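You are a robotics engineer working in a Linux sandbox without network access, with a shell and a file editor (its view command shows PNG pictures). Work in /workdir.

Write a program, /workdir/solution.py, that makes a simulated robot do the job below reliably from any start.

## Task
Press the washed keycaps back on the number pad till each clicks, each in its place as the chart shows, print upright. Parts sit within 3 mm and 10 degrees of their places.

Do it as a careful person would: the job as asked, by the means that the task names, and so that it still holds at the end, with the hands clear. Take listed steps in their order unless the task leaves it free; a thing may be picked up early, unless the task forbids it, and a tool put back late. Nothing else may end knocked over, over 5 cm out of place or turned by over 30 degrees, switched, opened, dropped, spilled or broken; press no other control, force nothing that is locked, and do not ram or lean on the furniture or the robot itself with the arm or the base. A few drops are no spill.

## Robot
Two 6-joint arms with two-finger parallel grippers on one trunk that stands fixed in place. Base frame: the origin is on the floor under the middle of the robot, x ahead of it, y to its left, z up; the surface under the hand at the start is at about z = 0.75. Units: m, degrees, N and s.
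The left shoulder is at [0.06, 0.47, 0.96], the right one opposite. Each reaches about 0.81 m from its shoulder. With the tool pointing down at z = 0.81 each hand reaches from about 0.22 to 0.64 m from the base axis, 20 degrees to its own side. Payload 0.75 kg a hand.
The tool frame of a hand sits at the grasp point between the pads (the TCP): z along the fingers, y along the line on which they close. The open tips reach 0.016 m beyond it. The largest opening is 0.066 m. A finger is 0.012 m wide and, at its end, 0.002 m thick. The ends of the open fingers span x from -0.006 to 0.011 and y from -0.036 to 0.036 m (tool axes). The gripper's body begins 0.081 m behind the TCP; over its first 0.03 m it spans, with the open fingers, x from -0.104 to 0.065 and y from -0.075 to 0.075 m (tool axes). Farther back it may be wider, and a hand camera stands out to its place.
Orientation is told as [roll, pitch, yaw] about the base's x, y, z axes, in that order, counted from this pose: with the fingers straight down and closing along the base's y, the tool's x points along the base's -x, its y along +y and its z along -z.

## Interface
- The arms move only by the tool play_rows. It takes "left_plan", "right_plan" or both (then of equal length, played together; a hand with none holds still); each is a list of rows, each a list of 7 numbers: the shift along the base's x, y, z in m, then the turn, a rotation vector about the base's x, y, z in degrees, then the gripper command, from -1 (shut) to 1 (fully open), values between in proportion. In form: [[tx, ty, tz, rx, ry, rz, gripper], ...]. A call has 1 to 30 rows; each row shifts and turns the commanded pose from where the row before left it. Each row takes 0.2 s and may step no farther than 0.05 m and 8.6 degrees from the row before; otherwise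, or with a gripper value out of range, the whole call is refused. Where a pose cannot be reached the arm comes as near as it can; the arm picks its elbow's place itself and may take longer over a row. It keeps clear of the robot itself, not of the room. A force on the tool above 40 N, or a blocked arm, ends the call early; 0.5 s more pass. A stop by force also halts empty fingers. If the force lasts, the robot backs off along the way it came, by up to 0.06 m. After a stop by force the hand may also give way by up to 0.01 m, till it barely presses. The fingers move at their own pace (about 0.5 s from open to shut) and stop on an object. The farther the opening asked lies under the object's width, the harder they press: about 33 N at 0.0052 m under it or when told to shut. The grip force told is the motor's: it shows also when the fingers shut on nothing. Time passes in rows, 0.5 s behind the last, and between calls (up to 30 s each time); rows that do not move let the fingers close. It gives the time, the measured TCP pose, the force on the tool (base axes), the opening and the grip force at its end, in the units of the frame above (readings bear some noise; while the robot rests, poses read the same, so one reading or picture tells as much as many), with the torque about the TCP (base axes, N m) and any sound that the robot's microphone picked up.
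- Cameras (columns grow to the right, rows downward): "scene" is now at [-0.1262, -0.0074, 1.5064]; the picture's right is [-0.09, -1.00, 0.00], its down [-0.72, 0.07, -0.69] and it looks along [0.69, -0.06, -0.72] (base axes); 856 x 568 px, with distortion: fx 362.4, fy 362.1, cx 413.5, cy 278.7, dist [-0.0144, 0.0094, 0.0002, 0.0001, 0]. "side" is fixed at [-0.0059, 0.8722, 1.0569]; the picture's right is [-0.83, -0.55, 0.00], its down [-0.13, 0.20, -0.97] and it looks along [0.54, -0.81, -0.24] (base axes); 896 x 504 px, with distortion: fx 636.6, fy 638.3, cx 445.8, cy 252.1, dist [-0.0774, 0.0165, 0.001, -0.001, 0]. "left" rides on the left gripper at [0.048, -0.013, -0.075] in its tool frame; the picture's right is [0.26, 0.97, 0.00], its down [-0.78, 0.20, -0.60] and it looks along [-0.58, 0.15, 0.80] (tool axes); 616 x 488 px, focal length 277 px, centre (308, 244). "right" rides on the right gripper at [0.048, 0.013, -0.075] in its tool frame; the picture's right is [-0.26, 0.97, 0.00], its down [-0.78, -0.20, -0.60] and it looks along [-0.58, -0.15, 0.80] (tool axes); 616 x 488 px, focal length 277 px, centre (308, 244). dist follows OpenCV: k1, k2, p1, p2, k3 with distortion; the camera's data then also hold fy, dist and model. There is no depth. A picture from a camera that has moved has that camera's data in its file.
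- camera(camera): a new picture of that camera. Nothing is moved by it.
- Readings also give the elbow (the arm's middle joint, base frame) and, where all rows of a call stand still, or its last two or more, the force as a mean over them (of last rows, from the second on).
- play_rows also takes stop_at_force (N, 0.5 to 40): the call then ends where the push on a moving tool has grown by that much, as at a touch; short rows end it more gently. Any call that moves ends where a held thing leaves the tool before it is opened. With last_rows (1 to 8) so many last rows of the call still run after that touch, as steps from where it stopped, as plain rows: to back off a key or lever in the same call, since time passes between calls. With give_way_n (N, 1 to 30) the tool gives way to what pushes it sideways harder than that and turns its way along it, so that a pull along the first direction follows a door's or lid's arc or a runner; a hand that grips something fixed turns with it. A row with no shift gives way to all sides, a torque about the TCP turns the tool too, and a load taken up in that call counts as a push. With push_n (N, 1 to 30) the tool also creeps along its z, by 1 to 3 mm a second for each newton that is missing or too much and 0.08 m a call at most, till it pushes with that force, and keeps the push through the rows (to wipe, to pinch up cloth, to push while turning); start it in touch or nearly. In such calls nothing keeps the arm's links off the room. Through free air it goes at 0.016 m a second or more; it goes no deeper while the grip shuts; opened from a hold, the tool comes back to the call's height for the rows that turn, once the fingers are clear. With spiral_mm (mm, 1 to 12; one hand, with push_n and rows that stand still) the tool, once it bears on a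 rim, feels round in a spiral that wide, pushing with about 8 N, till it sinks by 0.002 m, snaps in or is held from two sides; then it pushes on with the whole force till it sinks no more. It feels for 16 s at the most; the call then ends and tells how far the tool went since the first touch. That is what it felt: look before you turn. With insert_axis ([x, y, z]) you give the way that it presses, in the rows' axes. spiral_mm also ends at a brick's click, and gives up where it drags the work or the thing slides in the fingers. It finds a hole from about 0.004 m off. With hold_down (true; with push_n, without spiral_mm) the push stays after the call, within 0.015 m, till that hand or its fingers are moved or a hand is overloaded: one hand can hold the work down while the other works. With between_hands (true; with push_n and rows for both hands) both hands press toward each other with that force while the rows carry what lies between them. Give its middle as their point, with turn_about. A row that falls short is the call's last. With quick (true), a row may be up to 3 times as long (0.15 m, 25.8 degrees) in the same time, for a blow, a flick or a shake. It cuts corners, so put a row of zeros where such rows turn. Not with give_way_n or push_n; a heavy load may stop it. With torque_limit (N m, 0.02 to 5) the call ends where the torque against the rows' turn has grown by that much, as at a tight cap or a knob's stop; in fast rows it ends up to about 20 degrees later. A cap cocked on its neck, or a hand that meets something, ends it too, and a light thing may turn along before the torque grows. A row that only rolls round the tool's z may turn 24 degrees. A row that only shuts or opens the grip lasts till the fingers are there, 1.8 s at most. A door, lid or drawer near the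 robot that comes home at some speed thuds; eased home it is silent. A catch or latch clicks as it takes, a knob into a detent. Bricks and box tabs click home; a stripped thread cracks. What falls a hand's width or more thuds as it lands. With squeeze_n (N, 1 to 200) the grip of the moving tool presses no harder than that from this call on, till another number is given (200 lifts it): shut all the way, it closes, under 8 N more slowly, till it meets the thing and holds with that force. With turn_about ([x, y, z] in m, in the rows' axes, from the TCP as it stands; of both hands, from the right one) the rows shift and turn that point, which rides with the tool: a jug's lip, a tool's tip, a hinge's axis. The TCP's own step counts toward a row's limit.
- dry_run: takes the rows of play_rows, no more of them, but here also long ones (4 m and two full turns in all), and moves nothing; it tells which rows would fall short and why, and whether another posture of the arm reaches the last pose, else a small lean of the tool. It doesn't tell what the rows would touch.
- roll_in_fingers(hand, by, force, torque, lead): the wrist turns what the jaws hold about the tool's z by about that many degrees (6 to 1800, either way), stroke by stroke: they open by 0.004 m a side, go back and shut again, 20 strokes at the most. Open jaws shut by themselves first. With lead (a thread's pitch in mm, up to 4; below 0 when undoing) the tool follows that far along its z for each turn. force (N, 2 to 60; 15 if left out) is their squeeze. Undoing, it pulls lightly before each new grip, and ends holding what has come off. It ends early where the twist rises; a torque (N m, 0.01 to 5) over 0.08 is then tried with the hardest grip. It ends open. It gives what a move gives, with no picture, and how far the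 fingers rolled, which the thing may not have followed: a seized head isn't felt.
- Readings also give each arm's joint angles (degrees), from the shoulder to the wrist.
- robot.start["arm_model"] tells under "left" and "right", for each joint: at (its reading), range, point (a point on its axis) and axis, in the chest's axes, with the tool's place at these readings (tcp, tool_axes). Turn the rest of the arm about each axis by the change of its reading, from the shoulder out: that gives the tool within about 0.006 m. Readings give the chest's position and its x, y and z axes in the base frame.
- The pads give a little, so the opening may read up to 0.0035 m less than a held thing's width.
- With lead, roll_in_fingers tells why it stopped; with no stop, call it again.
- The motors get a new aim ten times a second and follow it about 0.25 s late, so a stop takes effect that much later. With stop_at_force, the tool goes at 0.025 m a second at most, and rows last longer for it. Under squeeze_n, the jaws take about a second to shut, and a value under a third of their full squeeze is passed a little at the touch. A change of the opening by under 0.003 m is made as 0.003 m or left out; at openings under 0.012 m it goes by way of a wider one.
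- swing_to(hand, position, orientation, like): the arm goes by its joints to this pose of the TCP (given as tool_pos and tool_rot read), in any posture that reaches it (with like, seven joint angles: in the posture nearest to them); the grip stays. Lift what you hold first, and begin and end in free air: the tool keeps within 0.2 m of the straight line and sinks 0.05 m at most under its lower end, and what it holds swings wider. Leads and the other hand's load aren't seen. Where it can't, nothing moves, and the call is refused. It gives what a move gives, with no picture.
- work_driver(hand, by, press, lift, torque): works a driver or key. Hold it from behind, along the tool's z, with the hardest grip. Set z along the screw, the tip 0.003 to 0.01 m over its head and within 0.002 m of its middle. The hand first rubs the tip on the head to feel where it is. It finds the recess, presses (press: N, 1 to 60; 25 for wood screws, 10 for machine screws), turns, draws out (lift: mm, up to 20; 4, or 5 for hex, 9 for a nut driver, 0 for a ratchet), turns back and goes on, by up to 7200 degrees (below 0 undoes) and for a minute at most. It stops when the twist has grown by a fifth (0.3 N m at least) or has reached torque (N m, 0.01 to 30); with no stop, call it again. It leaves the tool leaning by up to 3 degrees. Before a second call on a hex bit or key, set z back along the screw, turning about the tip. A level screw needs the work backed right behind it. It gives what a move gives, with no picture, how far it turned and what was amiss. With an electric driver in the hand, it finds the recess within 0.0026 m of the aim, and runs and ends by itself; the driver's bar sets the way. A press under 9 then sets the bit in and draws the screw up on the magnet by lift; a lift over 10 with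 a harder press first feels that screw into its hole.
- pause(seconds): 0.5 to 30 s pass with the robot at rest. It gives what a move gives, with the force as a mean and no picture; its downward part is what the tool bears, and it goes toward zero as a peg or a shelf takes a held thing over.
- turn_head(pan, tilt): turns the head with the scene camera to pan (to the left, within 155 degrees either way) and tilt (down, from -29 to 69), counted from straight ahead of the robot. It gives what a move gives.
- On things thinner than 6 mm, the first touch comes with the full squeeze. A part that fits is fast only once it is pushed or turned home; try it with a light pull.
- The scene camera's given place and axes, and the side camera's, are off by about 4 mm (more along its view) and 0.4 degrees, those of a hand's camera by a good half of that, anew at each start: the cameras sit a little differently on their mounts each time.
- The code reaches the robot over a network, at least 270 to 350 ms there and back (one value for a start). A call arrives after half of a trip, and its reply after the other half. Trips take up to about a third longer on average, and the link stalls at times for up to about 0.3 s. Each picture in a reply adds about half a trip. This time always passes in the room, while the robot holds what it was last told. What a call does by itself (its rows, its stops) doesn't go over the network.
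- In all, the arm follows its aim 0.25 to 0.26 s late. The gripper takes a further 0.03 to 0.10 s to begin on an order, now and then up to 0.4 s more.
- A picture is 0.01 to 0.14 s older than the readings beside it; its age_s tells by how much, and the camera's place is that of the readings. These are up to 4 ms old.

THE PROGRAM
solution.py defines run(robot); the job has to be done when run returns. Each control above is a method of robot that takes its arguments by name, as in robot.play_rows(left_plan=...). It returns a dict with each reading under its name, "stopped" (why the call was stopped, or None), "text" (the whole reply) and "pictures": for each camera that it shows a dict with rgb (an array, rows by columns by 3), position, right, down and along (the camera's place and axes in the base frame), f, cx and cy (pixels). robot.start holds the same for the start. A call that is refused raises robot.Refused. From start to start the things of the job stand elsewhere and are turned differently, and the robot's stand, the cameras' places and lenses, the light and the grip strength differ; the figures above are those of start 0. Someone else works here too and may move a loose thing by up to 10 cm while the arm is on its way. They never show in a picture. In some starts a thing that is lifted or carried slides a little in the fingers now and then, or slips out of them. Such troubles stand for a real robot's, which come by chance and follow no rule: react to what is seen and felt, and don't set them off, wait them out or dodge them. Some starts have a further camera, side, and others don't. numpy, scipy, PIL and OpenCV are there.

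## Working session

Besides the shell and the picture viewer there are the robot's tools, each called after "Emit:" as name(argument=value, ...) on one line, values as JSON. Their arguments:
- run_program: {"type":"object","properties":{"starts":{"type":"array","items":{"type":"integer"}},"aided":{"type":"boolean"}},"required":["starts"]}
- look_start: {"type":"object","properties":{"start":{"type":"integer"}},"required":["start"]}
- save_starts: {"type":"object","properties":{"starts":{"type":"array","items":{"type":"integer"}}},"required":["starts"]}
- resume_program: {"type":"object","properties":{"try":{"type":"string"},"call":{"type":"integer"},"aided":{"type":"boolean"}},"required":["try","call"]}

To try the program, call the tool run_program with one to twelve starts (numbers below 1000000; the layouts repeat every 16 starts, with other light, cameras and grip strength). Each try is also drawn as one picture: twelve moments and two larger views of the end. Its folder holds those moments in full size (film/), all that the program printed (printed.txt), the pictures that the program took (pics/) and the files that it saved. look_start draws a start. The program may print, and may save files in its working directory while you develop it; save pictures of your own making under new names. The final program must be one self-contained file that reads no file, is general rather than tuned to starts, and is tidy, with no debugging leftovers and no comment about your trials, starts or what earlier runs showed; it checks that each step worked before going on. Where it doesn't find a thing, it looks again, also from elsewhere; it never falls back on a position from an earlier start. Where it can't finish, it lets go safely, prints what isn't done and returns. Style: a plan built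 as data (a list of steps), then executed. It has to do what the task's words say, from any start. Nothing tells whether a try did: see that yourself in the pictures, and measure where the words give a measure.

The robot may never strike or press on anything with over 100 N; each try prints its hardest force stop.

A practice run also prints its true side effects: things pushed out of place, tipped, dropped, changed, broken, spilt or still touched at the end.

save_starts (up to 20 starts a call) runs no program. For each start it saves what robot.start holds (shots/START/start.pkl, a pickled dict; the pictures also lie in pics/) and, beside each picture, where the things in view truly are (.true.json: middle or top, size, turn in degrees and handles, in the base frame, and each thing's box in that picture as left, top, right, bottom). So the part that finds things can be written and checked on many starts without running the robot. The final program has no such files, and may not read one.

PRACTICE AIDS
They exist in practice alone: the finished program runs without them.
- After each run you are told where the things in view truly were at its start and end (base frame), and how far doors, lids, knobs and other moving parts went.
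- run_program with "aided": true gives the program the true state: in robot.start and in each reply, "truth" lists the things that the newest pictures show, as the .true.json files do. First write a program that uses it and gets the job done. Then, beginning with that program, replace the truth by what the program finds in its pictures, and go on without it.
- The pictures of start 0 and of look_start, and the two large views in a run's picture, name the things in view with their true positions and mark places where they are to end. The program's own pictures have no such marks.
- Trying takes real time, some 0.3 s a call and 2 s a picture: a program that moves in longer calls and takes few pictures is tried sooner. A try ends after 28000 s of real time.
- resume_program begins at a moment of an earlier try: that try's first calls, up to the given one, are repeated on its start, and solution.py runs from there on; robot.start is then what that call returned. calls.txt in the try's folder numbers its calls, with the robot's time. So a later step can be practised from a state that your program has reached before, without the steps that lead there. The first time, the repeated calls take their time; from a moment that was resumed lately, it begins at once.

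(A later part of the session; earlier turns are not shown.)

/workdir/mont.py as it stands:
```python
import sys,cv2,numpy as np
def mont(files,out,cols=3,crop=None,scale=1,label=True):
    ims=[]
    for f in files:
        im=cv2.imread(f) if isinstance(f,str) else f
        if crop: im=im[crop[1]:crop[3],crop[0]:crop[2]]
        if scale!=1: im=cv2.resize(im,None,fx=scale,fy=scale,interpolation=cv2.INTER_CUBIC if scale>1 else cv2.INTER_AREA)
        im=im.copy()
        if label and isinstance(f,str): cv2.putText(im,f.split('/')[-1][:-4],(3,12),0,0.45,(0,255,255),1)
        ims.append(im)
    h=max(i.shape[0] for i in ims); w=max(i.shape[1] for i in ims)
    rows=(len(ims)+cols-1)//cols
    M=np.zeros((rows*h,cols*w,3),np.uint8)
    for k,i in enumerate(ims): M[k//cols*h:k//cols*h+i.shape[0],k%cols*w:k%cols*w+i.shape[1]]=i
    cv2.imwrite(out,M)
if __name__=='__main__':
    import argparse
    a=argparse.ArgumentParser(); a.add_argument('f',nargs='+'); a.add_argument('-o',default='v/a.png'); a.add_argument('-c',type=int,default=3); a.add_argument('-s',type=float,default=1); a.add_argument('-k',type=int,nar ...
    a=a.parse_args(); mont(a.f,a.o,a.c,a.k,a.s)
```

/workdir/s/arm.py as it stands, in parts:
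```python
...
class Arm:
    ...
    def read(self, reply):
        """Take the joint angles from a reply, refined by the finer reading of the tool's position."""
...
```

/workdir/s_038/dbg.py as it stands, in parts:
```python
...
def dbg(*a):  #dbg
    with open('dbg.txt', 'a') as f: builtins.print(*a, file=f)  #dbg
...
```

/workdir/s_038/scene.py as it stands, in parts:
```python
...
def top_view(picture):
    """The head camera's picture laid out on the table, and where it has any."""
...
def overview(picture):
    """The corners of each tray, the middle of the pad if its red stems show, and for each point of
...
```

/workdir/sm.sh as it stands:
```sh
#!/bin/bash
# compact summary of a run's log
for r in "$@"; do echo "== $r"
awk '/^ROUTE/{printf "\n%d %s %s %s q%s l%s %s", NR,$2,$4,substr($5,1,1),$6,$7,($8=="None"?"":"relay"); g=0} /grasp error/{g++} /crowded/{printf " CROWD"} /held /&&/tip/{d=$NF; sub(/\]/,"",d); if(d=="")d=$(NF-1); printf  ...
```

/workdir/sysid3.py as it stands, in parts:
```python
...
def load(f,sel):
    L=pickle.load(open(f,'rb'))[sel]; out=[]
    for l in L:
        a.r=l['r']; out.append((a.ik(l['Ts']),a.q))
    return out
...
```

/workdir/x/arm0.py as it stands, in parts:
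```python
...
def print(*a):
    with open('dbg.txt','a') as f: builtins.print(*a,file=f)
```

```bash
cd /workdir && ./sm.sh 038_start10 038_start3; for s in 9 4 6 7; do echo "=== $s"; for n in $(grep -n 'NO CLICK' runs/039_start$s/dbg.txt | cut -d: -f1); do sed -n "$((n-22)),$((n))p" runs/039_start$s/dbg.txt | grep -v 'look \|pad ' | cut -c1-170; echo ..; done; done
```

```text
== 038_start10

51 four 9.4 r q0 l5 relay g1 d-8.1 m0.97
62 four 2.4 l q180 l-15 g3 d-7.6 m0.95 o o c p20*
91 lock 2.6 l q180 l-15 g1 d-8.6 m0.92 o o c p20*
120 star 2.4 l q180 l-5 g6 d-10.1 m0.91 g6 d-9.4 m0.89 o o c c c p20*
154 dot 16.0 r q0 l30 relay g3 d-6.6 m0.96
168 dot 2.0 l q270 l-5 g2 d-8.7 m0.94 o o c p20*
198 five 1.8 l q180 l-10 g1 d-8.7 m0.90 o o c p20*
225 slash 8.7 r q270 l5 relay g1 d-10.3 m0.95
236 slash 1.7 l q180 l-10 g1 d-9.5 m0.92 RETRY g1 d-10.2 m0.87 o o o o o c p20*
288 minus 23.9 r q270 l15 relay g1 d-8.2 m0.96
300 minus 15.0 l q180 l0 g3 d-8.7 m0.95 o o c c p20*
330 three 2.1 l q270 l0 g10 d-10.7 m0.95 RETRY g10 d-10.7 m0.94 RETRY g10 d-11.2 m0.95 o RETRY g10 d-10.6 m0.91 o RETRY !388:the three cap did not find its stem
393 three 3.3 l q90 l5 g2 d-9.4 m0.94 o o o c c c p20*
432 nine 1.5 l q90 l5 g5 d-9.7 m0.94 o o c c c c RETRY g5 d-10.6 m0.95 o o c c c c RETRY o o c c c c p20*
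503 seven 22.9 r q180 l0 relay g3 d-9.4 m0.94
516 seven 16.4 l q90 l5 g1 d-8.3 m0.96 g1 d-6.0 m0.95 o RETRY g1 d-6.6 m0.93 o o o c c c p20*
571 enter 16.1 l q180 l0 g10 d-9.9 m0.90 o o c p20*
606 zero 9.0 r q180 l0 relay g3 d-9.0 m0.96
618 zero 2.5 l q180 l-15 g3 d-8.1 m0.96 g3 d-6.7 m0.95 RETRY g3 d-6.0 m0.79 o RETRY g3 d-6.1 m0.95 RETRY g3 d-7.9 m0.16 !662:the zero cap does not sit in the fingers as it should
666 zero 4.2 l q180 l-10 g8 d-9.2 m0.95 RETRY g8 d-8.9 m0.22 !690:the zero cap does not sit in the fingers as it should
695 zero 6.4 l q180 l-10 g7 d-9.6 m0.95 o RETRY g7 d-9.7 m0.95 RETRY g7 d-9.4 m0.93 o RETRY g7 d-8.8 m0.90 o o o c p20 p27*
771 one 24.0 r q270 l15 relay g3 d-7.1 m0.96
784 one 15.4 l q270 l-10 g2 d-7.9 m0.96 o o c p20*
814 plus 7.0 l q90 l-5/-8 g7 d-9.5 m0.93 o RETRY g7 d-12.6 m0.21 !847:the plus cap does not sit in the fingers as it should
852 plus 7.0 l q90 l0/-8 g10 d-11.1 m0.92 o RETRY g10 d-14.3 m0.87 o RETRY g10 d-14.4 m0.89 o RETRY g10 d-14.8 m0.86 !925:the pad is not where it was
938 plus 5.1 l q270 l5/8 g3 d-9.7 m0.95 RETRY g3 d-10.0 m0.96 o RETRY g3 d-9.9 m0.95 o RETRY g3 d-10.9 m0.95 !992:the plus cap is held so that the fingers have no room
997 STRAY search plus [395.23 254.49]
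1001 plus 6.8 l q270 l0/8 g10 d-10.5 m0.95 o RETRY g10 d-11.0 m0.95 RETRY g10 d-11.1 m0.94 RETRY g10 d-11.1 m0.94 RETRY !1055:the plus cap did not find its stem
1060 plus 8.8 l q270 l0/8 g10 d-11.1 m0.95 o RETRY g10 d-11.9 m0.95 o RETRY g10 d-12.6 m0.96 o RETRY g10 d-13.6 m0.95 !1128:the plus cap is held so that the fingers have no room
1132 STRAY search plus [396.75 251.78]
1136 plus 10.8 l q270 l0/8 g7 d-10.1 m0.95 RETRY g7 d-10.2 m0.95 RETRY g7 d-10.7 m0.95 o RETRY g7 d-11.4 m0.96 o RETRY !1194:the plus cap did not find its stem
1199 eight 34.2 r q270 l5 relay g6 d-10.1 m0.96
1215 eight 26.7 l q180 l-10 g4 d-7.7 m0.96 CROWD o o STEM 0.97 0.82 [ 0.84 -0.38 -0.25 -0.24 0.17 1.35] f f f p20*
1252 two 27.0 l q180 l-10 g3 d-9.1 m0.92 CROWD o o o STEM 0.93 0.84 [ 1.33 0.79 -0.56 -0.35 0.04 0.64] f f f p20*
1292 six 32.8 r q0 l0 relay g4 d-7.8 m0.96
1306 six 26.3 l q270 l0 g3 d-8.0 m0.96 CROWD RETRY g3 d-5.6 m0.97 CROWD o RETRY g3 d-5.3 m0.96 CROWD o RETRY g3 d2.0 m0.90 !1362:the six cap does not sit in the fingers as it should
1369 six 27.1 l q180 l-5 g7 d-9.8 m0.95 g7 d-7.6 m0.92 CROWD o o o o o o STEM 0.96 1.00 [-0.12 -2.14 0.08 -0.14 0.17 1.62] f f f f f f p20 p27 STEM 0.97 0.97 [ 0.16 -1.95 -1.76 -0.25 0.01 1.33] f f f p20 p27*
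1471 plus 33.9 l q270 l0 g7 d-10.1 m0.94 g7 d-8.9 m0.95 CROWD o o STEM 0.95 0.88 [3.6 3.76 0.12 0.12 1.44 4.76] f f f f p20*
== 038_start3

52 four 10.4 r q90 l-10 relay g4 d-8.2 m0.96
66 four 2.1 l q180 l10 g3 d-7.9 m0.96 o o o c p20*
99 lock 2.6 l q180 l15 g1 d-8.3 m0.96 o o c p20*
128 star 13.8 l q0 l-20 g4 d-8.4 m0.94 o o o c c p20*
165 dot 25.4 r q270 l35 relay g2 d-6.4 m0.95
178 dot 6.4 l q0 l-10 g10 d-6.5 m0.95 o o c p20*
213 five 2.9 l q180 l15 g1 d-8.1 m0.96 o o c p20*
241 slash 11.6 r q180 l-10 relay g1 d-8.3 m0.91
252 slash 3.9 l q180 l20 g4 d-9.3 m0.96 o o c p20*
285 minus 18.7 r q270 l20 relay !300:the fingers do not get to the minus cap
303 minus 18.5 r q90 l-20 relay g3 d-6.8 m0.91
317 minus 8.2 l q0 l-30 !321:the minus cap is not where it was
323 STRAY search minus [324.9 33.94]
329 minus 14.8 l q270 l0 relay g9 d-10.6 m0.95
348 minus 10.2 l q0 l-30 g4 d-7.1 m0.96 RETRY g4 d-6.6 m0.93 o RETRY g4 d-5.4 m0.08 !391:the minus cap does not sit in the fingers as it should
395 minus 12.1 l q0 l-30 g8 d-7.3 m0.96 o RETRY g8 d-7.1 m0.96 o o c p20* !451:the pad is not where it was
466 three 15.3 l q270 l25 g5 d-8.9 m0.95 o o c p20*
499 nine 25.4 l q270 l25 g6 d-8.1 m0.96 o o o c c p20*
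540 seven 12.8 r q180 l0 relay g6 d-9.1 m0.94
556 seven 6.3 l q270 l20 g1 d-7.8 m0.95 o o c p20*
586 enter 6.0 l q0 l-25 g4 d-7.1 m0.81 o o c p20*
618 zero 8.9 r q180 l0 relay g3 d-8.3 m0.96
631 zero 2.5 l q0 l-10 g1 d-7.8 m0.97 o o c c c c p20*
661 one 14.4 r q90 l-20 relay g3 d-6.0 m0.95
675 one 10.0 l q0 l10 relay g5 d-7.6 m0.90
690 one 3.0 l q270 l10 g10 d-9.3 m0.96 o RETRY g10 d-11.7 m0.96 o RETRY g10 d-8.5 m0.26 !743:the one cap does not sit in the fingers as it should
748 one 5.4 l q270 l15 g3 d-8.9 m0.96 o o c p20 p27 g3 d-14.3 m0.96 NOCLICK [1.53 1.48 6.2 ] RETRY o o o c c c c p20 p27 g3 d-13.1 m0.96 NOCLICK [ 0.17 -0.28 1.96] STEM 0.97 0.98 [ 1.19 -0.09 1.47 0.06 0.12 1.28] f f f p20*
822 plus 36.5 l q0 l-25 g4 d-6.8 m0.92 CROWD o o STEM 0.90 0.78 [ 1.63 3.1 2.81 -0.51 -0.48 1.87] f f f f p20*
858 eight 38.1 r q270 l15 relay g1 d-7.3 m0.96
869 eight 28.4 l q180 l15 g3 d-7.7 m0.96 CROWD o o o STEM 0.98 0.94 [ 1.6 -2.92 0.45 0.04 0.18 1.82] f f f p20*
911 two 28.3 l q0 l-15 g5 d-8.4 m0.93 CROWD o o STEM 0.92 0.50 [-2.17 1.67 -1.24 -0.84 -0.15 2.31] f f f f p20*
953 six 35.9 r q90 l0 relay g2 d-7.4 m0.96
965 six 29.3 l q0 l-20 g5 d-6.9 m0.95 CROWD o o o STEM 0.76 0.48 [-2.43 -1.8 3.65 0.01 0.28 1.33] f f f p20*
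=== 9
      track 0.93 [-0.47 -0.13 -0.02]
    over [-0.76  0.22  9.34] [ 0.03 -0.07  0.11]
      steer [0.13 0.8  2.16]
      steer [ 0.6   0.67 -0.28]
      steer [-0.6  -0.79 -2.04]
      steer [ 1.05  0.14 -1.57]
      steer [ 0.55  0.59 -1.62]
      steer [ 0.89 -0.06  0.3 ]
      track 0.93 [-0.51 -0.13 -0.02]
    over [-0.4   0.07  0.31] [ 0.11 -0.21  0.13]
    contact [0.69 1.85 3.65] [1.3, 0.9, 0.5] 17.3
    contact [0.24 0.99 4.11] [-3.0, -3.3, -0.3] 17.3
    contact [1.03 1.21 3.48] [4.1, 4.2, 3.8] 17.3
    contact [0.88 1.18 3.68] [0.9, -0.2, 2.5] 17.3
      press 20 [0.8, 7.0, 18.3] opening 16.6 
      press 27 [-6.5, -0.8, 20.0] opening 16.8 
      held four match 0.93 share 1.00 [ 6.69  3.59 -0.57  0.56 -0.8   1.35] opening 16.8 tip [  0.06   3.26 -10.86]
    NO CLICK at [ 3.7  -4.91  6.46]
..
=== 4
      track 0.90 [0.2  0.01 0.02]
    over [ 3.02  1.35 12.09] [ 0.08 -0.46 -0.14]
      steer [-0.17  0.09  0.55]
      steer [ 0.33 -0.5   2.08]
      steer [-1.21  1.07 -1.63]
      steer [-0.24 -0.39  2.98]
      steer [ 0.05 -0.44  2.13]
      steer [-0.63  0.44  0.82]
      steer [-0.07 -0.21 -0.33]
      track 0.90 [0.19 0.01 0.02]
    over [ 0.65  0.04 -0.37] [-0.42  0.5   0.04]
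    contact [ 1.33 -0.45  2.98] [-1.7, -0.3, 0.4] 17.3
    contact [ 0.77 -0.12  2.99] [0.8, -0.1, 0.1] 17.3
    contact [0.1  0.56 2.5 ] [-5.2, 1.7, -0.5] 17.3
      press 20 [-0.9, -1.0, 19.0] opening 16.7 
      press 27 [-0.4, -3.2, 25.1] opening 16.9 
      held star match 0.89 share 0.84 [-0.69  5.87 -0.5   1.07 -0.01  1.47] opening 16.9 tip [  0.07  -1.34 -10.13]
    NO CLICK at [2.06 1.56 3.01]
..
      track 0.91 [ 0.11 -0.   -0.  ]
    over [ 1.96  1.82 12.18] [-0.09 -0.03 -0.11]
      steer [-0.55  0.07  0.6 ]
      steer [ 0.69 -0.77  2.12]
      steer [ 0.19 -0.5  -2.46]
      steer [0.39 0.02 1.35]
      track 0.92 [ 0.2  -0.01 -0.  ]
    over [0.24 0.01 1.  ] [-0.47  0.66  0.04]
    contact [ 1.29 -0.14  3.11] [-0.4, -0.4, -0.6] 16.9
    contact [ 1.71 -0.01  3.05] [-2.3, 1.2, -1.3] 16.9
    contact [ 2.01 -0.59  3.88] [-4.9, 2.3, -0.8] 16.9
    contact [ 1.23 -0.37  2.77] [-3.4, 1.3, 0.4] 16.9
      press 20 [3.3, -2.6, 14.9] opening 16.9 
      press 27 [-0.8, 0.0, 19.6] opening 16.9 
      held star match 0.90 share 1.00 [-0.46  0.07 -0.04 -0.01  0.19 -0.35] opening 16.9 tip [ 0.09 -1.45 -9.79]
    NO CLICK at [4.04 1.25 2.68]
..
      steer [ 0.8  -0.6   0.59]
      steer [-1.27 -0.06 -1.21]
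      steer [ 1.47 -0.98  0.56]
      steer [-0.91 -1.38 -0.9 ]
      steer [-0.78  1.76 -1.49]
      steer [-0.92  0.78 -1.65]
      track 0.92 [-0.36 -0.09 -0.16]
    over [-0.71  0.84 -1.64] [0.61 1.03 0.15]
      steer [-1.01  0.08  0.17]
      steer [-0.16  0.62  0.55]
      track 0.92 [-0.19 -0.09 -0.15]
    over [-0.09  0.43  0.85] [0.69 0.92 0.08]
    contact [ 0.31 -0.22  2.25] [-4.0, 2.5, 0.8] 17.3
      press 20 [5.1, -1.6, 12.1] opening 16.7 
      press 27 [0.5, 0.2, 20.5] opening 16.9 
      held slash match 0.92 share 0.96 [ 7.13  1.69  0.16 -0.25 -1.27  2.09] opening 16.9 tip [ 2.51 -0.09 -9.99]
    NO CLICK at [ 1.73 -4.4   7.25]
..
=== 6
      track 0.90 [ 0.17 -0.05 -0.01]
    over [ 1.12 -0.   -0.97] [-0.18  0.06  0.  ]
      NOTE ['stops so far: 1, the hardest at 49 N'] 17.4 [472.71 141.9  781.09]
      steer [ 0.4  -0.29  0.42]
      track 0.91 [-0.21 -0.04 -0.02]
    over [-0.04  0.09  0.16] [-0.39  0.4   0.16]
      NOTE ['stops so far: 1, the hardest at 49 N'] 17.4 [474.26 140.89 778.96]
    contact [ 1.29 -1.2   3.81] [-2.7, 2.2, -1.0] 17.4
      NOTE ['stops so far: 1, the hardest at 49 N'] 17.4 [473.51 141.47 777.58]
    contact [ 0.53 -0.61  2.43] [-0.9, 1.8, -0.9] 17.4
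      NOTE ['stops so far: 1, the hardest at 49 N'] 16.8 [475.09 141.15 777.71]
      NOTE ['stops so far: 1, the hardest at 49 N'] 16.8 [474.51 141.46 777.06]
      press 20 [0.9, 0.4, 16.1] opening 16.8 
      NOTE ['stops so far: 1, the hardest at 49 N'] 16.8 [474.41 141.28 776.48]
      press 27 [0.1, 2.2, 24.6] opening 16.8 
      NOTE ['stops so far: 1, the hardest at 49 N'] 16.8 [473.56 142.02 776.44]
      held minus match 0.89 share 0.88 [ 2.76 -1.39 -0.6   0.18 -0.48  0.06] opening 16.8 tip [-0.52 -0.18 -9.58]
    NO CLICK at [ 0.97 -1.27  1.6 ]
..
    over [ 0.82 -0.11 -0.31] [-0.14  0.1   0.12]
      NOTE ['stops so far: 1, the hardest at 49 N'] 36.5 [523.36 107.66 779.73]
      steer [ 0.54 -0.24  0.3 ]
      track 0.83 [ 0.54  0.11 -0.  ]
    over [-0.06 -0.51  0.3 ] [-0.23  0.34  0.15]
      NOTE ['stops so far: 1, the hardest at 49 N'] 36.5 [523.39 108.52 776.91]
    contact [0.47 0.27 3.24] [-7.2, 4.4, -0.1] 36.5
      NOTE ['stops so far: 1, the hardest at 49 N'] 36.5 [524.86 107.35 777.36]
    contact [ 1.97 -0.93  3.69] [-6.9, 3.8, -0.7] 36.5
      NOTE ['stops so far: 1, the hardest at 49 N'] 36.5 [523.66 107.97 776.15]
    contact [ 0.72 -0.29  2.48] [1.8, -0.7, -0.2] 36.5
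      NOTE ['stops so far: 1, the hardest at 49 N'] 35.7 [524.53 107.51 775.75]
      NOTE ['stops so far: 1, the hardest at 49 N'] 35.8 [526.43 109.32 775.91]
      press 20 [-2.0, -2.2, 21.7] opening 35.8 
      NOTE ['stops so far: 1, the hardest at 49 N'] 36.0 [528.06 110.36 771.29]
      press 27 [3.9, -9.0, 20.3] opening 36.0 
      NOTE ['stops so far: 1, the hardest at 49 N'] 35.8 [528.1  110.   770.96]
      held enter match 0.79 share 0.63 [ 5.95  2.91 -3.58  3.87  0.54 -3.1 ] opening 35.8 tip [-5.95 -1.85 -4.21]
    NO CLICK at [ 8.46 -1.21 -5.94]
..
=== 7
      grasp error [ 0.47 -0.05 -0.53] [-0.5  -0.25  0.43]
      held minus match 0.94 share 1.00 [ 0.19 -0.04  0.83  0.31 -0.28  0.37] opening 17.4 tip [-2.23 -0.03 -9.02]
      track 0.94 [-0.09  0.01 -0.  ]
      track 0.94 [-0.09  0.02 -0.  ]
    over [ 2.5   0.22 11.16] [-0.27 -0.07 -0.3 ]
      steer [-0.67  0.49  0.43]
      steer [0.01 0.11 0.94]
      track 0.94 [-0.12  0.01 -0.  ]
    over [ 0.31 -0.02  0.6 ] [-0.43  0.35  0.  ]
    contact [-0.1   0.05  2.03] [0.5, -1.3, -0.3] 17.4
      press 20 [-0.8, 1.1, 15.7] opening 16.8 
      press 27 [4.6, -1.8, 22.7] opening 16.8 
      held minus match 0.88 share 0.67 [-3.07  2.19 -2.21 -1.43 -0.25  4.89] opening 16.8 tip [ -0.29   0.94 -13.9 ]
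    NO CLICK at [-2.97  4.23 10.8 ]
..
```

```bash
cd /workdir && cat lib.py | head -60; cat t23.py; cat t7.py; cat t20.py
```

```text
import pickle,sys,glob,json,os,time
for f in os.environ.get('PARTS','head legends geo parts see scene arm').split(): exec(compile(open(f's/{f}.py').read(),f's/{f}.py','exec'))
np.set_printoptions(suppress=True,linewidth=200,precision=2)
from mont import mont
def camT(p):
    R=np.array([p['right'],p['down'],p['along']]).T
    u,s,v=np.linalg.svd(R); T=np.eye(4); T[:3,:3]=u@v; T[:3,3]=np.array(p['position'])*1000; return T
VERB=True
def dbg(*a):
    if VERB: print(*a)
cv2.setNumThreads(1)
def logs(run):
    L=[]
    with open(f'runs/{run}/log.pkl','rb') as f:
        while 1:
            try: L.append(pickle.load(f))
            except EOFError: break
    looks=[e for e in L if e['kind']=='look']; files=sorted([f for f in glob.glob(f'runs/{run}/pics/*.png') if 'left' in f or 'right' in f],key=lambda f:int(os.path.basename(f).split('_')[0])); files=[f for f in files if not os.path.basename(f).startswith('000')]
    for e,f in zip(looks,files[-len(looks):] if len(files)>=len(looks) else files): e['file']=f
    white={}
    for e in looks:
        if e['hand'] not in white and 'file' in e:
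            v=view_of(e); white[e['hand']]=np.median(v.rgb[v.free*v.grey>np.median(v.grey[v.free>0])],0)
        if e.get('white') is None: e['white']=white.get(e['hand'])
    return L
def view_of(e):
    rgb=cv2.imread(e['file'])[...,::-1]; assert int(rgb.sum())==e['sum']
    return View(rgb,e['pose']@e['mount'],e.get('white')).without([(e['pose'],f) for f in fingers(FINGER,e['opening'])],3)
def mkarm(h):
    class R: start=pickle.load(open('shots/0/start.pkl','rb'))
    return Arm(R,h)
exec(open('lib.py').read())
C=pickle.load(open('padcases.pkl','rb')); ims=[]
SWITCH = np.vstack([box((-7.5, 7.5), (-7.5, 7.5), (CASE_TOP,)), box((-6, 6), (-6, 6), (STEM_FOOT,)), box((-2, 2), (-2, 2), (STEM_TOP,))])
def oddness(view, key, pad, seated, caps):
    alike = [(pose, SHAPES[other]) for other, pose in (caps | {other: pad @ place(other) for other in seated}).items()
             if colour_of(other) == colour_of(key)]
    colour = likeness(view, key)
    odd = view.without(alike + [(pad, CASE), (pad @ shift(0, 0, 2), CASE)] * (key in GREY_CAPS), 3).free
    if key in GREY_CAPS:
        smooth = view.without([(pad @ place(other, 0), SWITCH) for other in CHART] + seated_solids(pad, seated), 3).free
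        top = view.free - view.without([(pad @ shift(0, 0, CASE_TOP), CASE * [0.88, 0.88, 0])], 1).free
        slope = norm(np.gradient(np.log(blur(view.grey, 0.8) + 15)), axis=0)
        odd = odd + cv2.dilate(top * smooth * np.clip(slope / 0.04 - 1, 0, 1), np.ones((7, 7)))
    for score, point, _ in key_marks(view, pad, seated, 1).values():
        if score < 0.8:
            middle = np.round(view.project(pad, point)).astype(int).tolist()
            cv2.circle(odd, middle, round(5 * view.sharpness(pad)), float(min(4 * (0.85 - score), 1)), -1)
    odd = odd * colour
    s=view.sharpness(pad)
    return blur(odd, 5 * s) - A*blur((1 - colour) * view.free, 2.5 * s), odd
A=float(os.environ.get('A',0.5))
def find_stray(sights, key, points, seated, caps):
    scores = np.mean([sample(oddness(view, key, pad, seated, caps)[0], view.project(pad, points), cv2.INTER_LINEAR) for view, pad in sights], 0)
    best = scores > 0.8*scores.max() if scores.max()>0 else scores==scores.max()
    best &= norm(points - points.reshape(-1, 3)[scores.argmax()], axis=-1) < 20
    return scores.max(), points[best].mean(0)
for c in C:
    S=[(view_of(e),pad) for e,pad in c['sights']]
    points = grid(90, 100, 0.5).reshape(-1, 1, 3) + [0, 4, 0] + box((0,), (0,), range(3, 14, 2))
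    points[..., 2] += np.maximum(relief(points, c['seated']), PAD_FOOT)
    sc,p=find_stray(S,c['key'],points,c['seated'],{})
    g=find_stray(S,'minus',points,c['seated'],{}) if c['key'] not in GREY_CAPS else None
    print(c['run'][-1],c['n'],c['key'],c['truth'],'%.2f'%sc,p,'' if c['truth'] is None else 'err %.0f'%norm((p-c['truth'])[:2]), '| grey %.2f %s'%g if g else '')
    if (c['run'][-1],c['n']) in (('0',106),('9',123),('7',104)):
        for v,pad in S:
            o=oddness(v,c['key'],pad,c['seated'],{})[1]; im=np.clip(v.rgb[...,::-1]*1.5,0,255); im[...,1]+=o*150
            ims.append(cv2.resize(cv2.getRectSubPix(np.clip(im,0,255).astype(np.uint8),(280,220),tuple(v.project(pad,np.zeros(3)))),None,fx=1.5,fy=1.5))
mont(ims,'v/a.png',3)
exec(open('lib.py').read())
ims=[]; cache={}
for a in sys.argv[1:]:
    run,n=a.split(':'); run=glob.glob('runs/%s_start%s'%tuple(run.split('/')))[0][5:]
    if run not in cache: cache[run]=[e for e in logs(run) if e['kind']=='look']
    im=cv2.imread(cache[run][int(n)-1]['file'])
    if os.environ.get('Z'): im=cv2.resize(im[90:290,190:430],None,fx=1.75,fy=1.75,interpolation=cv2.INTER_CUBIC)
    else: im=cv2.resize(im,(420,333),interpolation=cv2.INTER_AREA)
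    cv2.putText(im,a,(5,20),0,0.6,(0,0,255),2); ims.append(im)
mont(ims,'v/a.png',3)
exec(open('lib.py').read())
# overlay logged 'found' poses: args run/start:look
import re
ims=[]; cache={}
for a in sys.argv[1:]:
    run,n=a.split(':'); run=glob.glob('runs/%s_start%s'%tuple(run.split('/')))[0][5:]
    if run not in cache: cache[run]=[e for e in logs(run) if e['kind']=='look']
    e=cache[run][int(n)-1]; v=view_of(e)
    lines=open(f'runs/{run}/dbg.txt').read().split('    look ')[int(n)].split('\n')
    im=cv2.resize(np.clip(v.rgb[...,::-1]*1.5,0,255).astype(np.uint8),None,fx=3,fy=3,interpolation=cv2.INTER_CUBIC); c=None
    for l in lines:
        if l.strip().startswith(('found','follow')):
            key=l.split()[1] if 'found' in l else 'five'
            p=from_vector(np.array(re.findall(r'\[([^]]*)\]',l)[-1].split(),float))
            px=v.project(p,SHAPES[key]); c=px.mean(0) if c is None else c
            cv2.polylines(im,[cv2.convexHull(np.round(px*3+1).astype(np.int32))],True,(0,255,0),1)
    c=np.round((c if c is not None else CENTRE)*3).astype(int); x0=np.clip(c[0]-160,0,im.shape[1]-320); y0=np.clip(c[1]-140,0,im.shape[0]-280)
    im=im[y0:y0+280,x0:x0+320].copy(); cv2.putText(im,a,(5,20),0,0.6,(0,0,255),2); ims.append(im)
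mont(ims,'v/a.png',4)
```

```bash
cd /workdir && cat > t24.py <<'E'
import re,glob,numpy as np,sys
num=lambda s:[float(x) for x in re.findall(r'-?\d+\.?\d*(?:e[-+]?\d+)?',s)]
for r in sorted(glob.glob('runs/03[5-9]_start*')):
    L=open(r+'/dbg.txt').read().split('\n')
    out=[]; key=None; fs=[]
    for i,l in enumerate(L):
        if l.startswith('ROUTE'): key=l.split()[1]; hand=l.split()[4][0]; fs=[]; done=False
        m=re.match(r'\s+found (\w+) match (\S+) share (\S+) sharp (\S+) \[(.*)\]',l)
        if m and m[1]==key: fs.append(num(m[5])[5])
        m=re.match(r'\s+held (\w+) match (\S+) .* tip \[(.*)\]',l)
        if m and key and not done and len(fs)>=2:
            done=True; d=num(m[3])[2]; out.append('%s%.0f/%.0f%s'%(hand,fs[-2]-700,fs[-1]-700,'' if -10.5<d<-6.5 else '(%.0f)'%d))
        if 'do not get' in l and key and len(fs)>=2: out.append('!%s%s%.0f/%.0f'%(key,hand,fs[-2]-700,fs[-1]-700))
    print(r[5:],' '.join(out))
E
python3 t24.py
```

```text
035_start8 
036_start8 
037_start10 
037_start12 
037_start14 
038_start1 r66/67(-6) l63/64 l60/63 r67/68 l63/64 r65/66(-11) l55/58 r65/67 l63/64 l66/66 r58/60 l66/66 r56/60(-5) r68/67 l66/67 r57/59 r68/69 r66/66 l67/67 r57/58 r66/67 l64/66 r64/65
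038_start10 r66/66 l57/58 l68/68 l67/67 r62/63 l57/59 l68/69 r63/66 l55/57 r57/65 l57/58 l67/67(-11) l59/61 l67/68 r66/66 l58/58 l66/67 r67/67 l62/62 l63/64 l63/63 r68/69 l60/61 l66/66 l60/61(-11) l58/59 l60/61(-10) l60/62(-11) l60/61 r67/67 l57/58 l69/69 r66/66 l57/60 l60/62 l60/61
038_start2 r67/68 l59/59 l65/67 l66/67 r66/67(-11) l58/60 l66/67 r61/68 l57/58 r66/66 l58/59 l67/67 l66/67 r68/68 l59/60 l66/67 r68/69 l59/60 r67/68 l58/59 l65/66 r65/66 l58/59 l67/67 r67/68 l59/59
038_start3 r66/67 l59/61 l62/63 l63/63 r69/70(-6) l63/64 l63/64 r63/64 l55/57 !minusr50/56 r62/63 l60/62(-11) l65/66 l65/66 l61/62 l61/63 r66/66 l57/60 l62/62 r67/68 l61/63 r66/66(-6) l59/61 l63/64 l62/63 l63/64 r66/67 l64/65 l65/66 r67/67 l60/61
038_start5 r67/68 l65/66 l66/67 r69/68 l67/67 r59/64 r68/67 l60/62 l67/68 l67/67 r65/66 l67/67 r67/67 r67/67 l61/62(-6) l67/67 r67/68 l66/67 r66/67 l60/62
038_start8 r68/68 l66/67 l63/64 r67/67 l58/62 l66/68 r64/67(-11) r60/62 r67/67 l67/68 l68/69 r68/68 l66/67 r68/68 l61/61 r67/67 r64/64 l63/64 r67/67 r62/63 l67/69 r66/67
039_start0 r67/68 r67/68 l61/62 l66/67 l65/67 r65/66 l60/61 l61/62 l66/67 r64/68 l60/60 l59/60 r65/67 l59/60 l66/67 l66/67 l58/60 r67/68 l61/62 l67/67
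039_start2 r66/68 l59/59 l65/66 l65/66 r64/66 l59/59 !dotl62/63 !dotl61/62 !dotl61/63 !dotl62/63 l66/67 l66/67 r62/68 l57/58 r65/67 l58/58 l66/67 l66/67 r68/68 l59/60 l66/67 r68/69 l60/60 r67/67 l59/59
039_start4 r69/69 l64/65 l66/67 l65/66 !starl65/66 l62/64 l68/68(-4) l64/67 l65/66 r68/68 r63/69 l62/64 !minusr57/57 r70/70 l65/66 l67/67 l67/67 r68/68 l64/65 l66/67 r68/68 r63/64 l64/64 !zerol64/64
039_start6 r66/66 l59/60 l65/66 l58/60 l68/68 r58/59 l57/59 r66/66 l61/62 l64/64 l70/70 r65/66 l57/60 r64/65 l57/59 l69/69 r60/60 l61/62 !ninel68/68 l68/69 r66/66 l59/61 l52/57 l55/59(-4) l59/62 r70/70 r70/70 r65/65(-6)
039_start7 r65/66 l65/65(-6) l63/64 l65/65 l66/66 l60/64(-11) l63/63 r66/67(-5) l64/65 l66/67 r64/66 l62/64 !minusr57/53 r64/63 !minusr45/47 l63/64 l62/63 l66/67 l62/64 l66/67 r58/59 l64/65 r67/67 l65/65
039_start9 r66/67 r65/65 l67/67 l66/68 r66/67 l67/68 r66/68 !slashr53/57 r65/67 r64/67 l62/64
```

```bash
cd /workdir && cat > t25.py <<'E'
exec(open('lib.py').read())
ims=[]
for r in sys.argv[1:]:
    f=sorted(glob.glob(f'runs/{r}/pics/*scene.png'))[1]
    d=json.load(open(f[:-4]+'.json')); d['rgb']=cv2.imread(f)[...,::-1]
    top,inside=top_view(d); trays,pad,room=overview(d)
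    im=np.clip(top[...,::-1],0,255).astype(np.uint8).copy()
    cs,_=cv2.findContours((room>3).astype(np.uint8),cv2.RETR_LIST,cv2.CHAIN_APPROX_NONE); cv2.drawContours(im,cs,-1,(0,0,255),1)
    ims.append(cv2.resize(np.rot90(im[100:700,:300]),None,fx=1.1,fy=1.1))
mont(ims,'v/a.png',2)
E
ls runs/039_start0/pics | head -5; python3 t25.py 039_start0 039_start2 039_start4 039_start6 039_start7 039_start9
```

```text
000_left.json
000_left.png
000_right.json
000_right.png
000_scene.json
```

View /workdir/v/a.png

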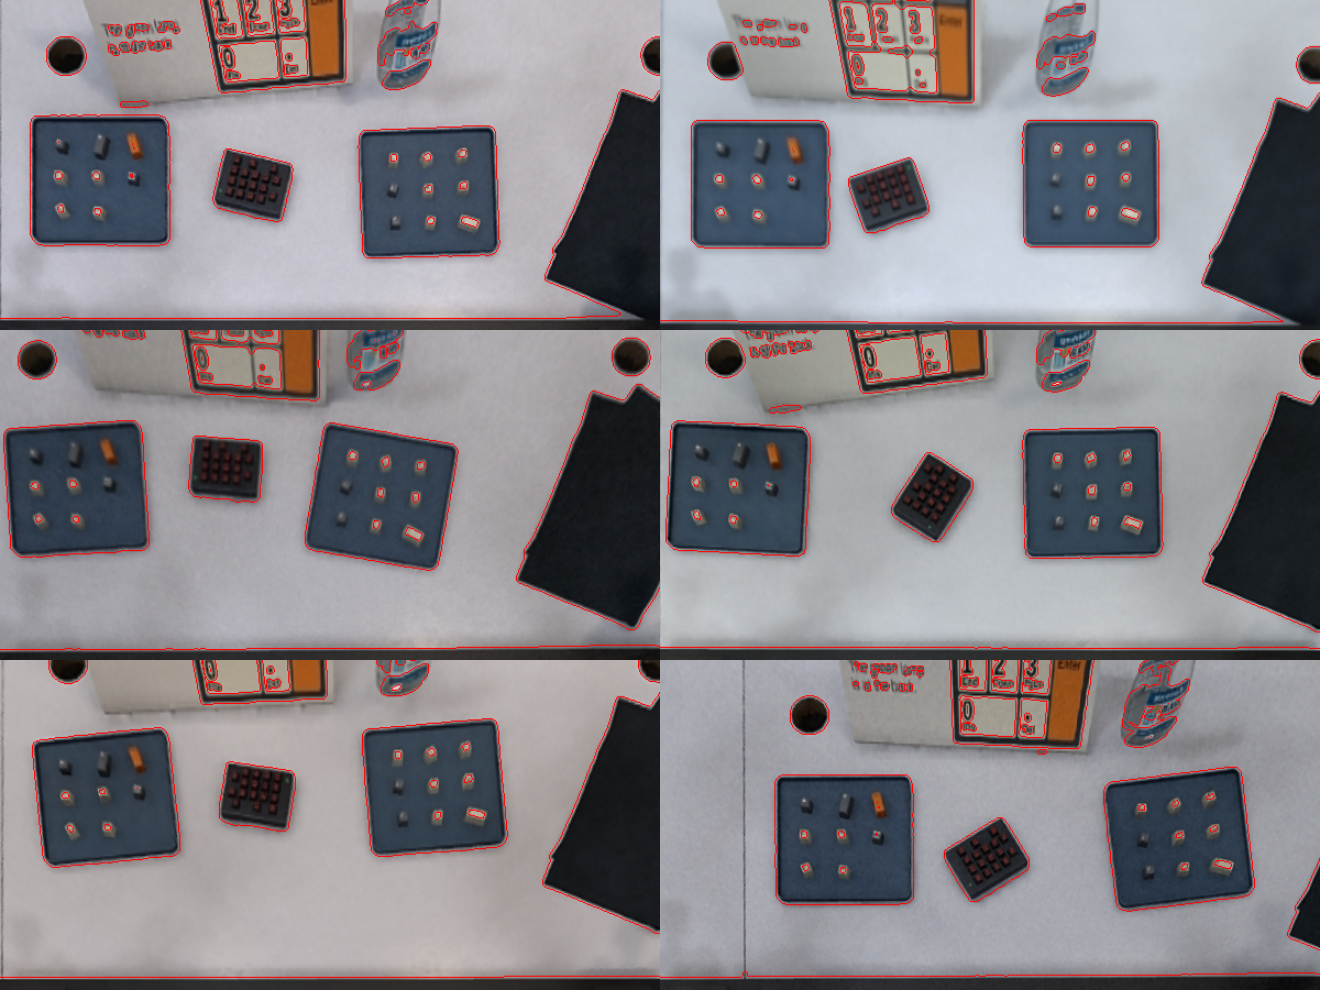

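```bash
cd /workdir && for s in 0 2 4 6 7 9; do echo "=== $s"; grep -n 'TROUBLE.*arm was' runs/039_start$s/dbg.txt | cut -c1-150; done; n=$(grep -n 'TROUBLE.*arm was' runs/039_start7/dbg.txt | tail -1 | cut -d: -f1); sed -n "$((n-30)),$((n))p" runs/039_start7/dbg.txt | grep -v 'stops so far.*\] [0-9. ]*\[' | cut -c1-200
```

```text
=== 0
1249:TROUBLE the left arm was stopped in row 6 (left hand): the held thing left the tool; the commanded pose is now the measured one
=== 2
=== 4
1068:TROUBLE the left arm was stopped in row 5 (left hand): the force on the tool passed its limit at 41 N (the readings are from after the stop); the
1082:TROUBLE the left arm was stopped in row 4 (left hand): the force on the tool passed its limit at 40 N (the readings are from after the stop); the
=== 6
227:TROUBLE the left arm was stopped in row 3 (left hand): the force on the tool passed its limit at 49 N (the readings are from after the stop); the 
1869:TROUBLE the right arm was stopped in row 5 (right hand): the force on the tool passed its limit at 44 N (the readings are from after the stop); t
1903:TROUBLE the right arm was stopped in row 5 (right hand): the force on the tool passed its limit at 56 N (the readings are from after the stop); t
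=== 7
1041:TROUBLE the right arm was stopped in row 3 (right hand): the force on the tool passed its limit at 40 N (the readings are from after the stop); t
1114:TROUBLE the right arm was stopped in row 3 (right hand): the force on the tool passed its limit at 42 N (the readings are from after the stop); t
1127:TROUBLE the right arm was stopped in row 3 (right hand): the force on the tool passed its limit at 40 N (the readings are from after the stop); t
1141:TROUBLE the right arm was stopped in row 3 (right hand): the force on the tool passed its limit at 50 N (the readings are from after the stop); t
=== 9
      grasp error [ 0.82 -0.19  2.87] [ 1.71 -0.42 -2.42]
TROUBLE the right arm was stopped in row 3 (right hand): the force on the tool passed its limit at 42 N (the readings are from after the stop); the commanded pose is now the measured one
    look 254 right t=2945
CHECK 1111
ROUTE seven cost 11.6 right 180 30 [ 54.34  54.34 -77.6  470.    -6.58 760.75] t=2945
    look 255 right t=2950
      follow 0.84 1.00 [ 0.94 -2.69] [ -93.11   54.24   93.43  321.29 -320.73  752.98]
    look 256 right t=2954
      follow 0.63 0.84 [0.62 3.18] [ -92.99   47.78   92.39  321.84 -318.33  756.14]
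TROUBLE the right arm was stopped in row 3 (right hand): the force on the tool passed its limit at 40 N (the readings are from after the stop); the commanded pose is now the measured one
    look 257 right t=2962
CHECK 1119
ROUTE seven cost 13.1 right 0 5 [   0.      0.    120.    320.   -200.    762.36] t=2962
    look 258 right t=2974
      follow 0.67 0.88 [-8.04 -1.54] [ -98.43   51.55   88.73  314.23 -324.75  741.66]
    look 259 right t=2979
      follow 0.44 0.66 [ 4.29 -3.06] [ -93.26   50.74   92.8   317.2  -324.15  748.79]
TROUBLE the right arm was stopped in row 3 (right hand): the force on the tool passed its limit at 50 N (the readings are from after the stop); the commanded pose is now the measured one
```

```bash
cd /workdir && for a in 4:1068 4:1082 6:227 6:1869 6:1903; do s=${a%:*}; n=${a#*:}; echo "=== $a"; sed -n "1,$((n))p" runs/039_start$s/dbg.txt | grep -v 'stops so far.*\] [0-9. ]*\[' | tail -9 | cut -c1-150; done
```

```text
=== 4:1068
      reads zero 0.14
      lying zero | 1.04 t179 h-90 z737 | 0.92 t101 h90 z746 | 0.83 t98 h179 z725
CHECK 1098
ROUTE zero cost 8.2 left 180 30 [-36.47  63.17  52.08 293.29 -74.3  760.75] t=2990
    look 300 left t=3000
      follow 0.68 0.99 [-6.11  9.18] [ -1.25 177.99   0.1  410.5  125.41 736.94]
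    look 301 left t=3006
      follow 0.43 0.91 [-0.11 -1.34] [ -0.9  177.06   0.84 409.83 125.69 733.  ]
TROUBLE the left arm was stopped in row 5 (left hand): the force on the tool passed its limit at 41 N (the readings are from after the stop); the comm
=== 4:1082
TROUBLE the left arm was stopped in row 5 (left hand): the force on the tool passed its limit at 41 N (the readings are from after the stop); the comm
    look 302 left t=3014
CHECK 1106
ROUTE zero cost 14.2 left 0 0 [  -0.     -0.   -120.    290.    160.    762.36] t=3014
    look 303 left t=3026
      follow 0.74 0.54 [  7.02 -16.37] [ -1.19 175.4   -0.97 416.73 111.92 738.36]
    look 304 left t=3030
      follow 0.51 0.85 [ 0.15 -3.37] [ -0.73 176.67 -10.71 417.51 106.82 736.96]
TROUBLE the left arm was stopped in row 4 (left hand): the force on the tool passed its limit at 40 N (the readings are from after the stop); the comm
=== 6:227
CHECK 194
ROUTE star cost 14.7 left 0 20 [  -0.     -0.   -120.    320.    280.    762.36] t=563
    look 56 left t=570
      follow 0.87 1.00 [-1.82 -5.63] [ -9.49  95.31  10.1  425.96 146.83 753.53]
    look 57 left t=573
      follow 0.66 1.00 [-3.49 -0.3 ] [ -9.9   96.22   9.17 422.96 146.65 756.25]
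      grasp error [ 0.53 -0.44  0.13] [0.44 0.54 0.02]
      down 3 [-1.59  1.12  1.39] [-9.5, 5.9, 24.5]
TROUBLE the left arm was stopped in row 3 (left hand): the force on the tool passed its limit at 49 N (the readings are from after the stop); the comm
=== 6:1869
      reads four 0.29
      lying one | 0.87 t102 h-60 z743 | 0.84 t98 h-150 z734 | 0.84 t177 h29 z714
CHECK 1149
ROUTE one cost 12.5 right 0 0 [   0.      0.    120.    290.   -160.    762.36] t=3073
    look 277 right t=3082
      follow 0.60 0.58 [-2.15  1.7 ] [-106.43   47.75   83.56  289.75  -40.5   721.06]
    look 278 right t=3088
      follow 0.40 0.60 [-2.04 -0.82] [-99.49  53.2   82.07 288.64 -39.57 723.49]
TROUBLE the right arm was stopped in row 5 (right hand): the force on the tool passed its limit at 44 N (the readings are from after the stop); the co
=== 6:1903
      reads dot 0.35
      lying one | 0.89 t103 h-61 z742 | 0.87 t95 h-149 z735 | 0.86 t176 h29 z714
CHECK 1170
ROUTE one cost 14.1 right 180 0 [  -0.     -0.   -120.    290.   -120.    762.36] t=3152
    look 285 right t=3158
      follow 0.81 0.86 [-1.07  2.04] [-98.95  54.84  78.8  289.15 -23.8  725.91]
    look 286 right t=3163
      follow 0.36 0.61 [3.17 5.42] [-98.97  51.58  83.88 291.55 -16.38 720.55]
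TROUBLE the right arm was stopped in row 5 (right hand): the force on the tool passed its limit at 56 N (the readings are from after the stop); the co
```

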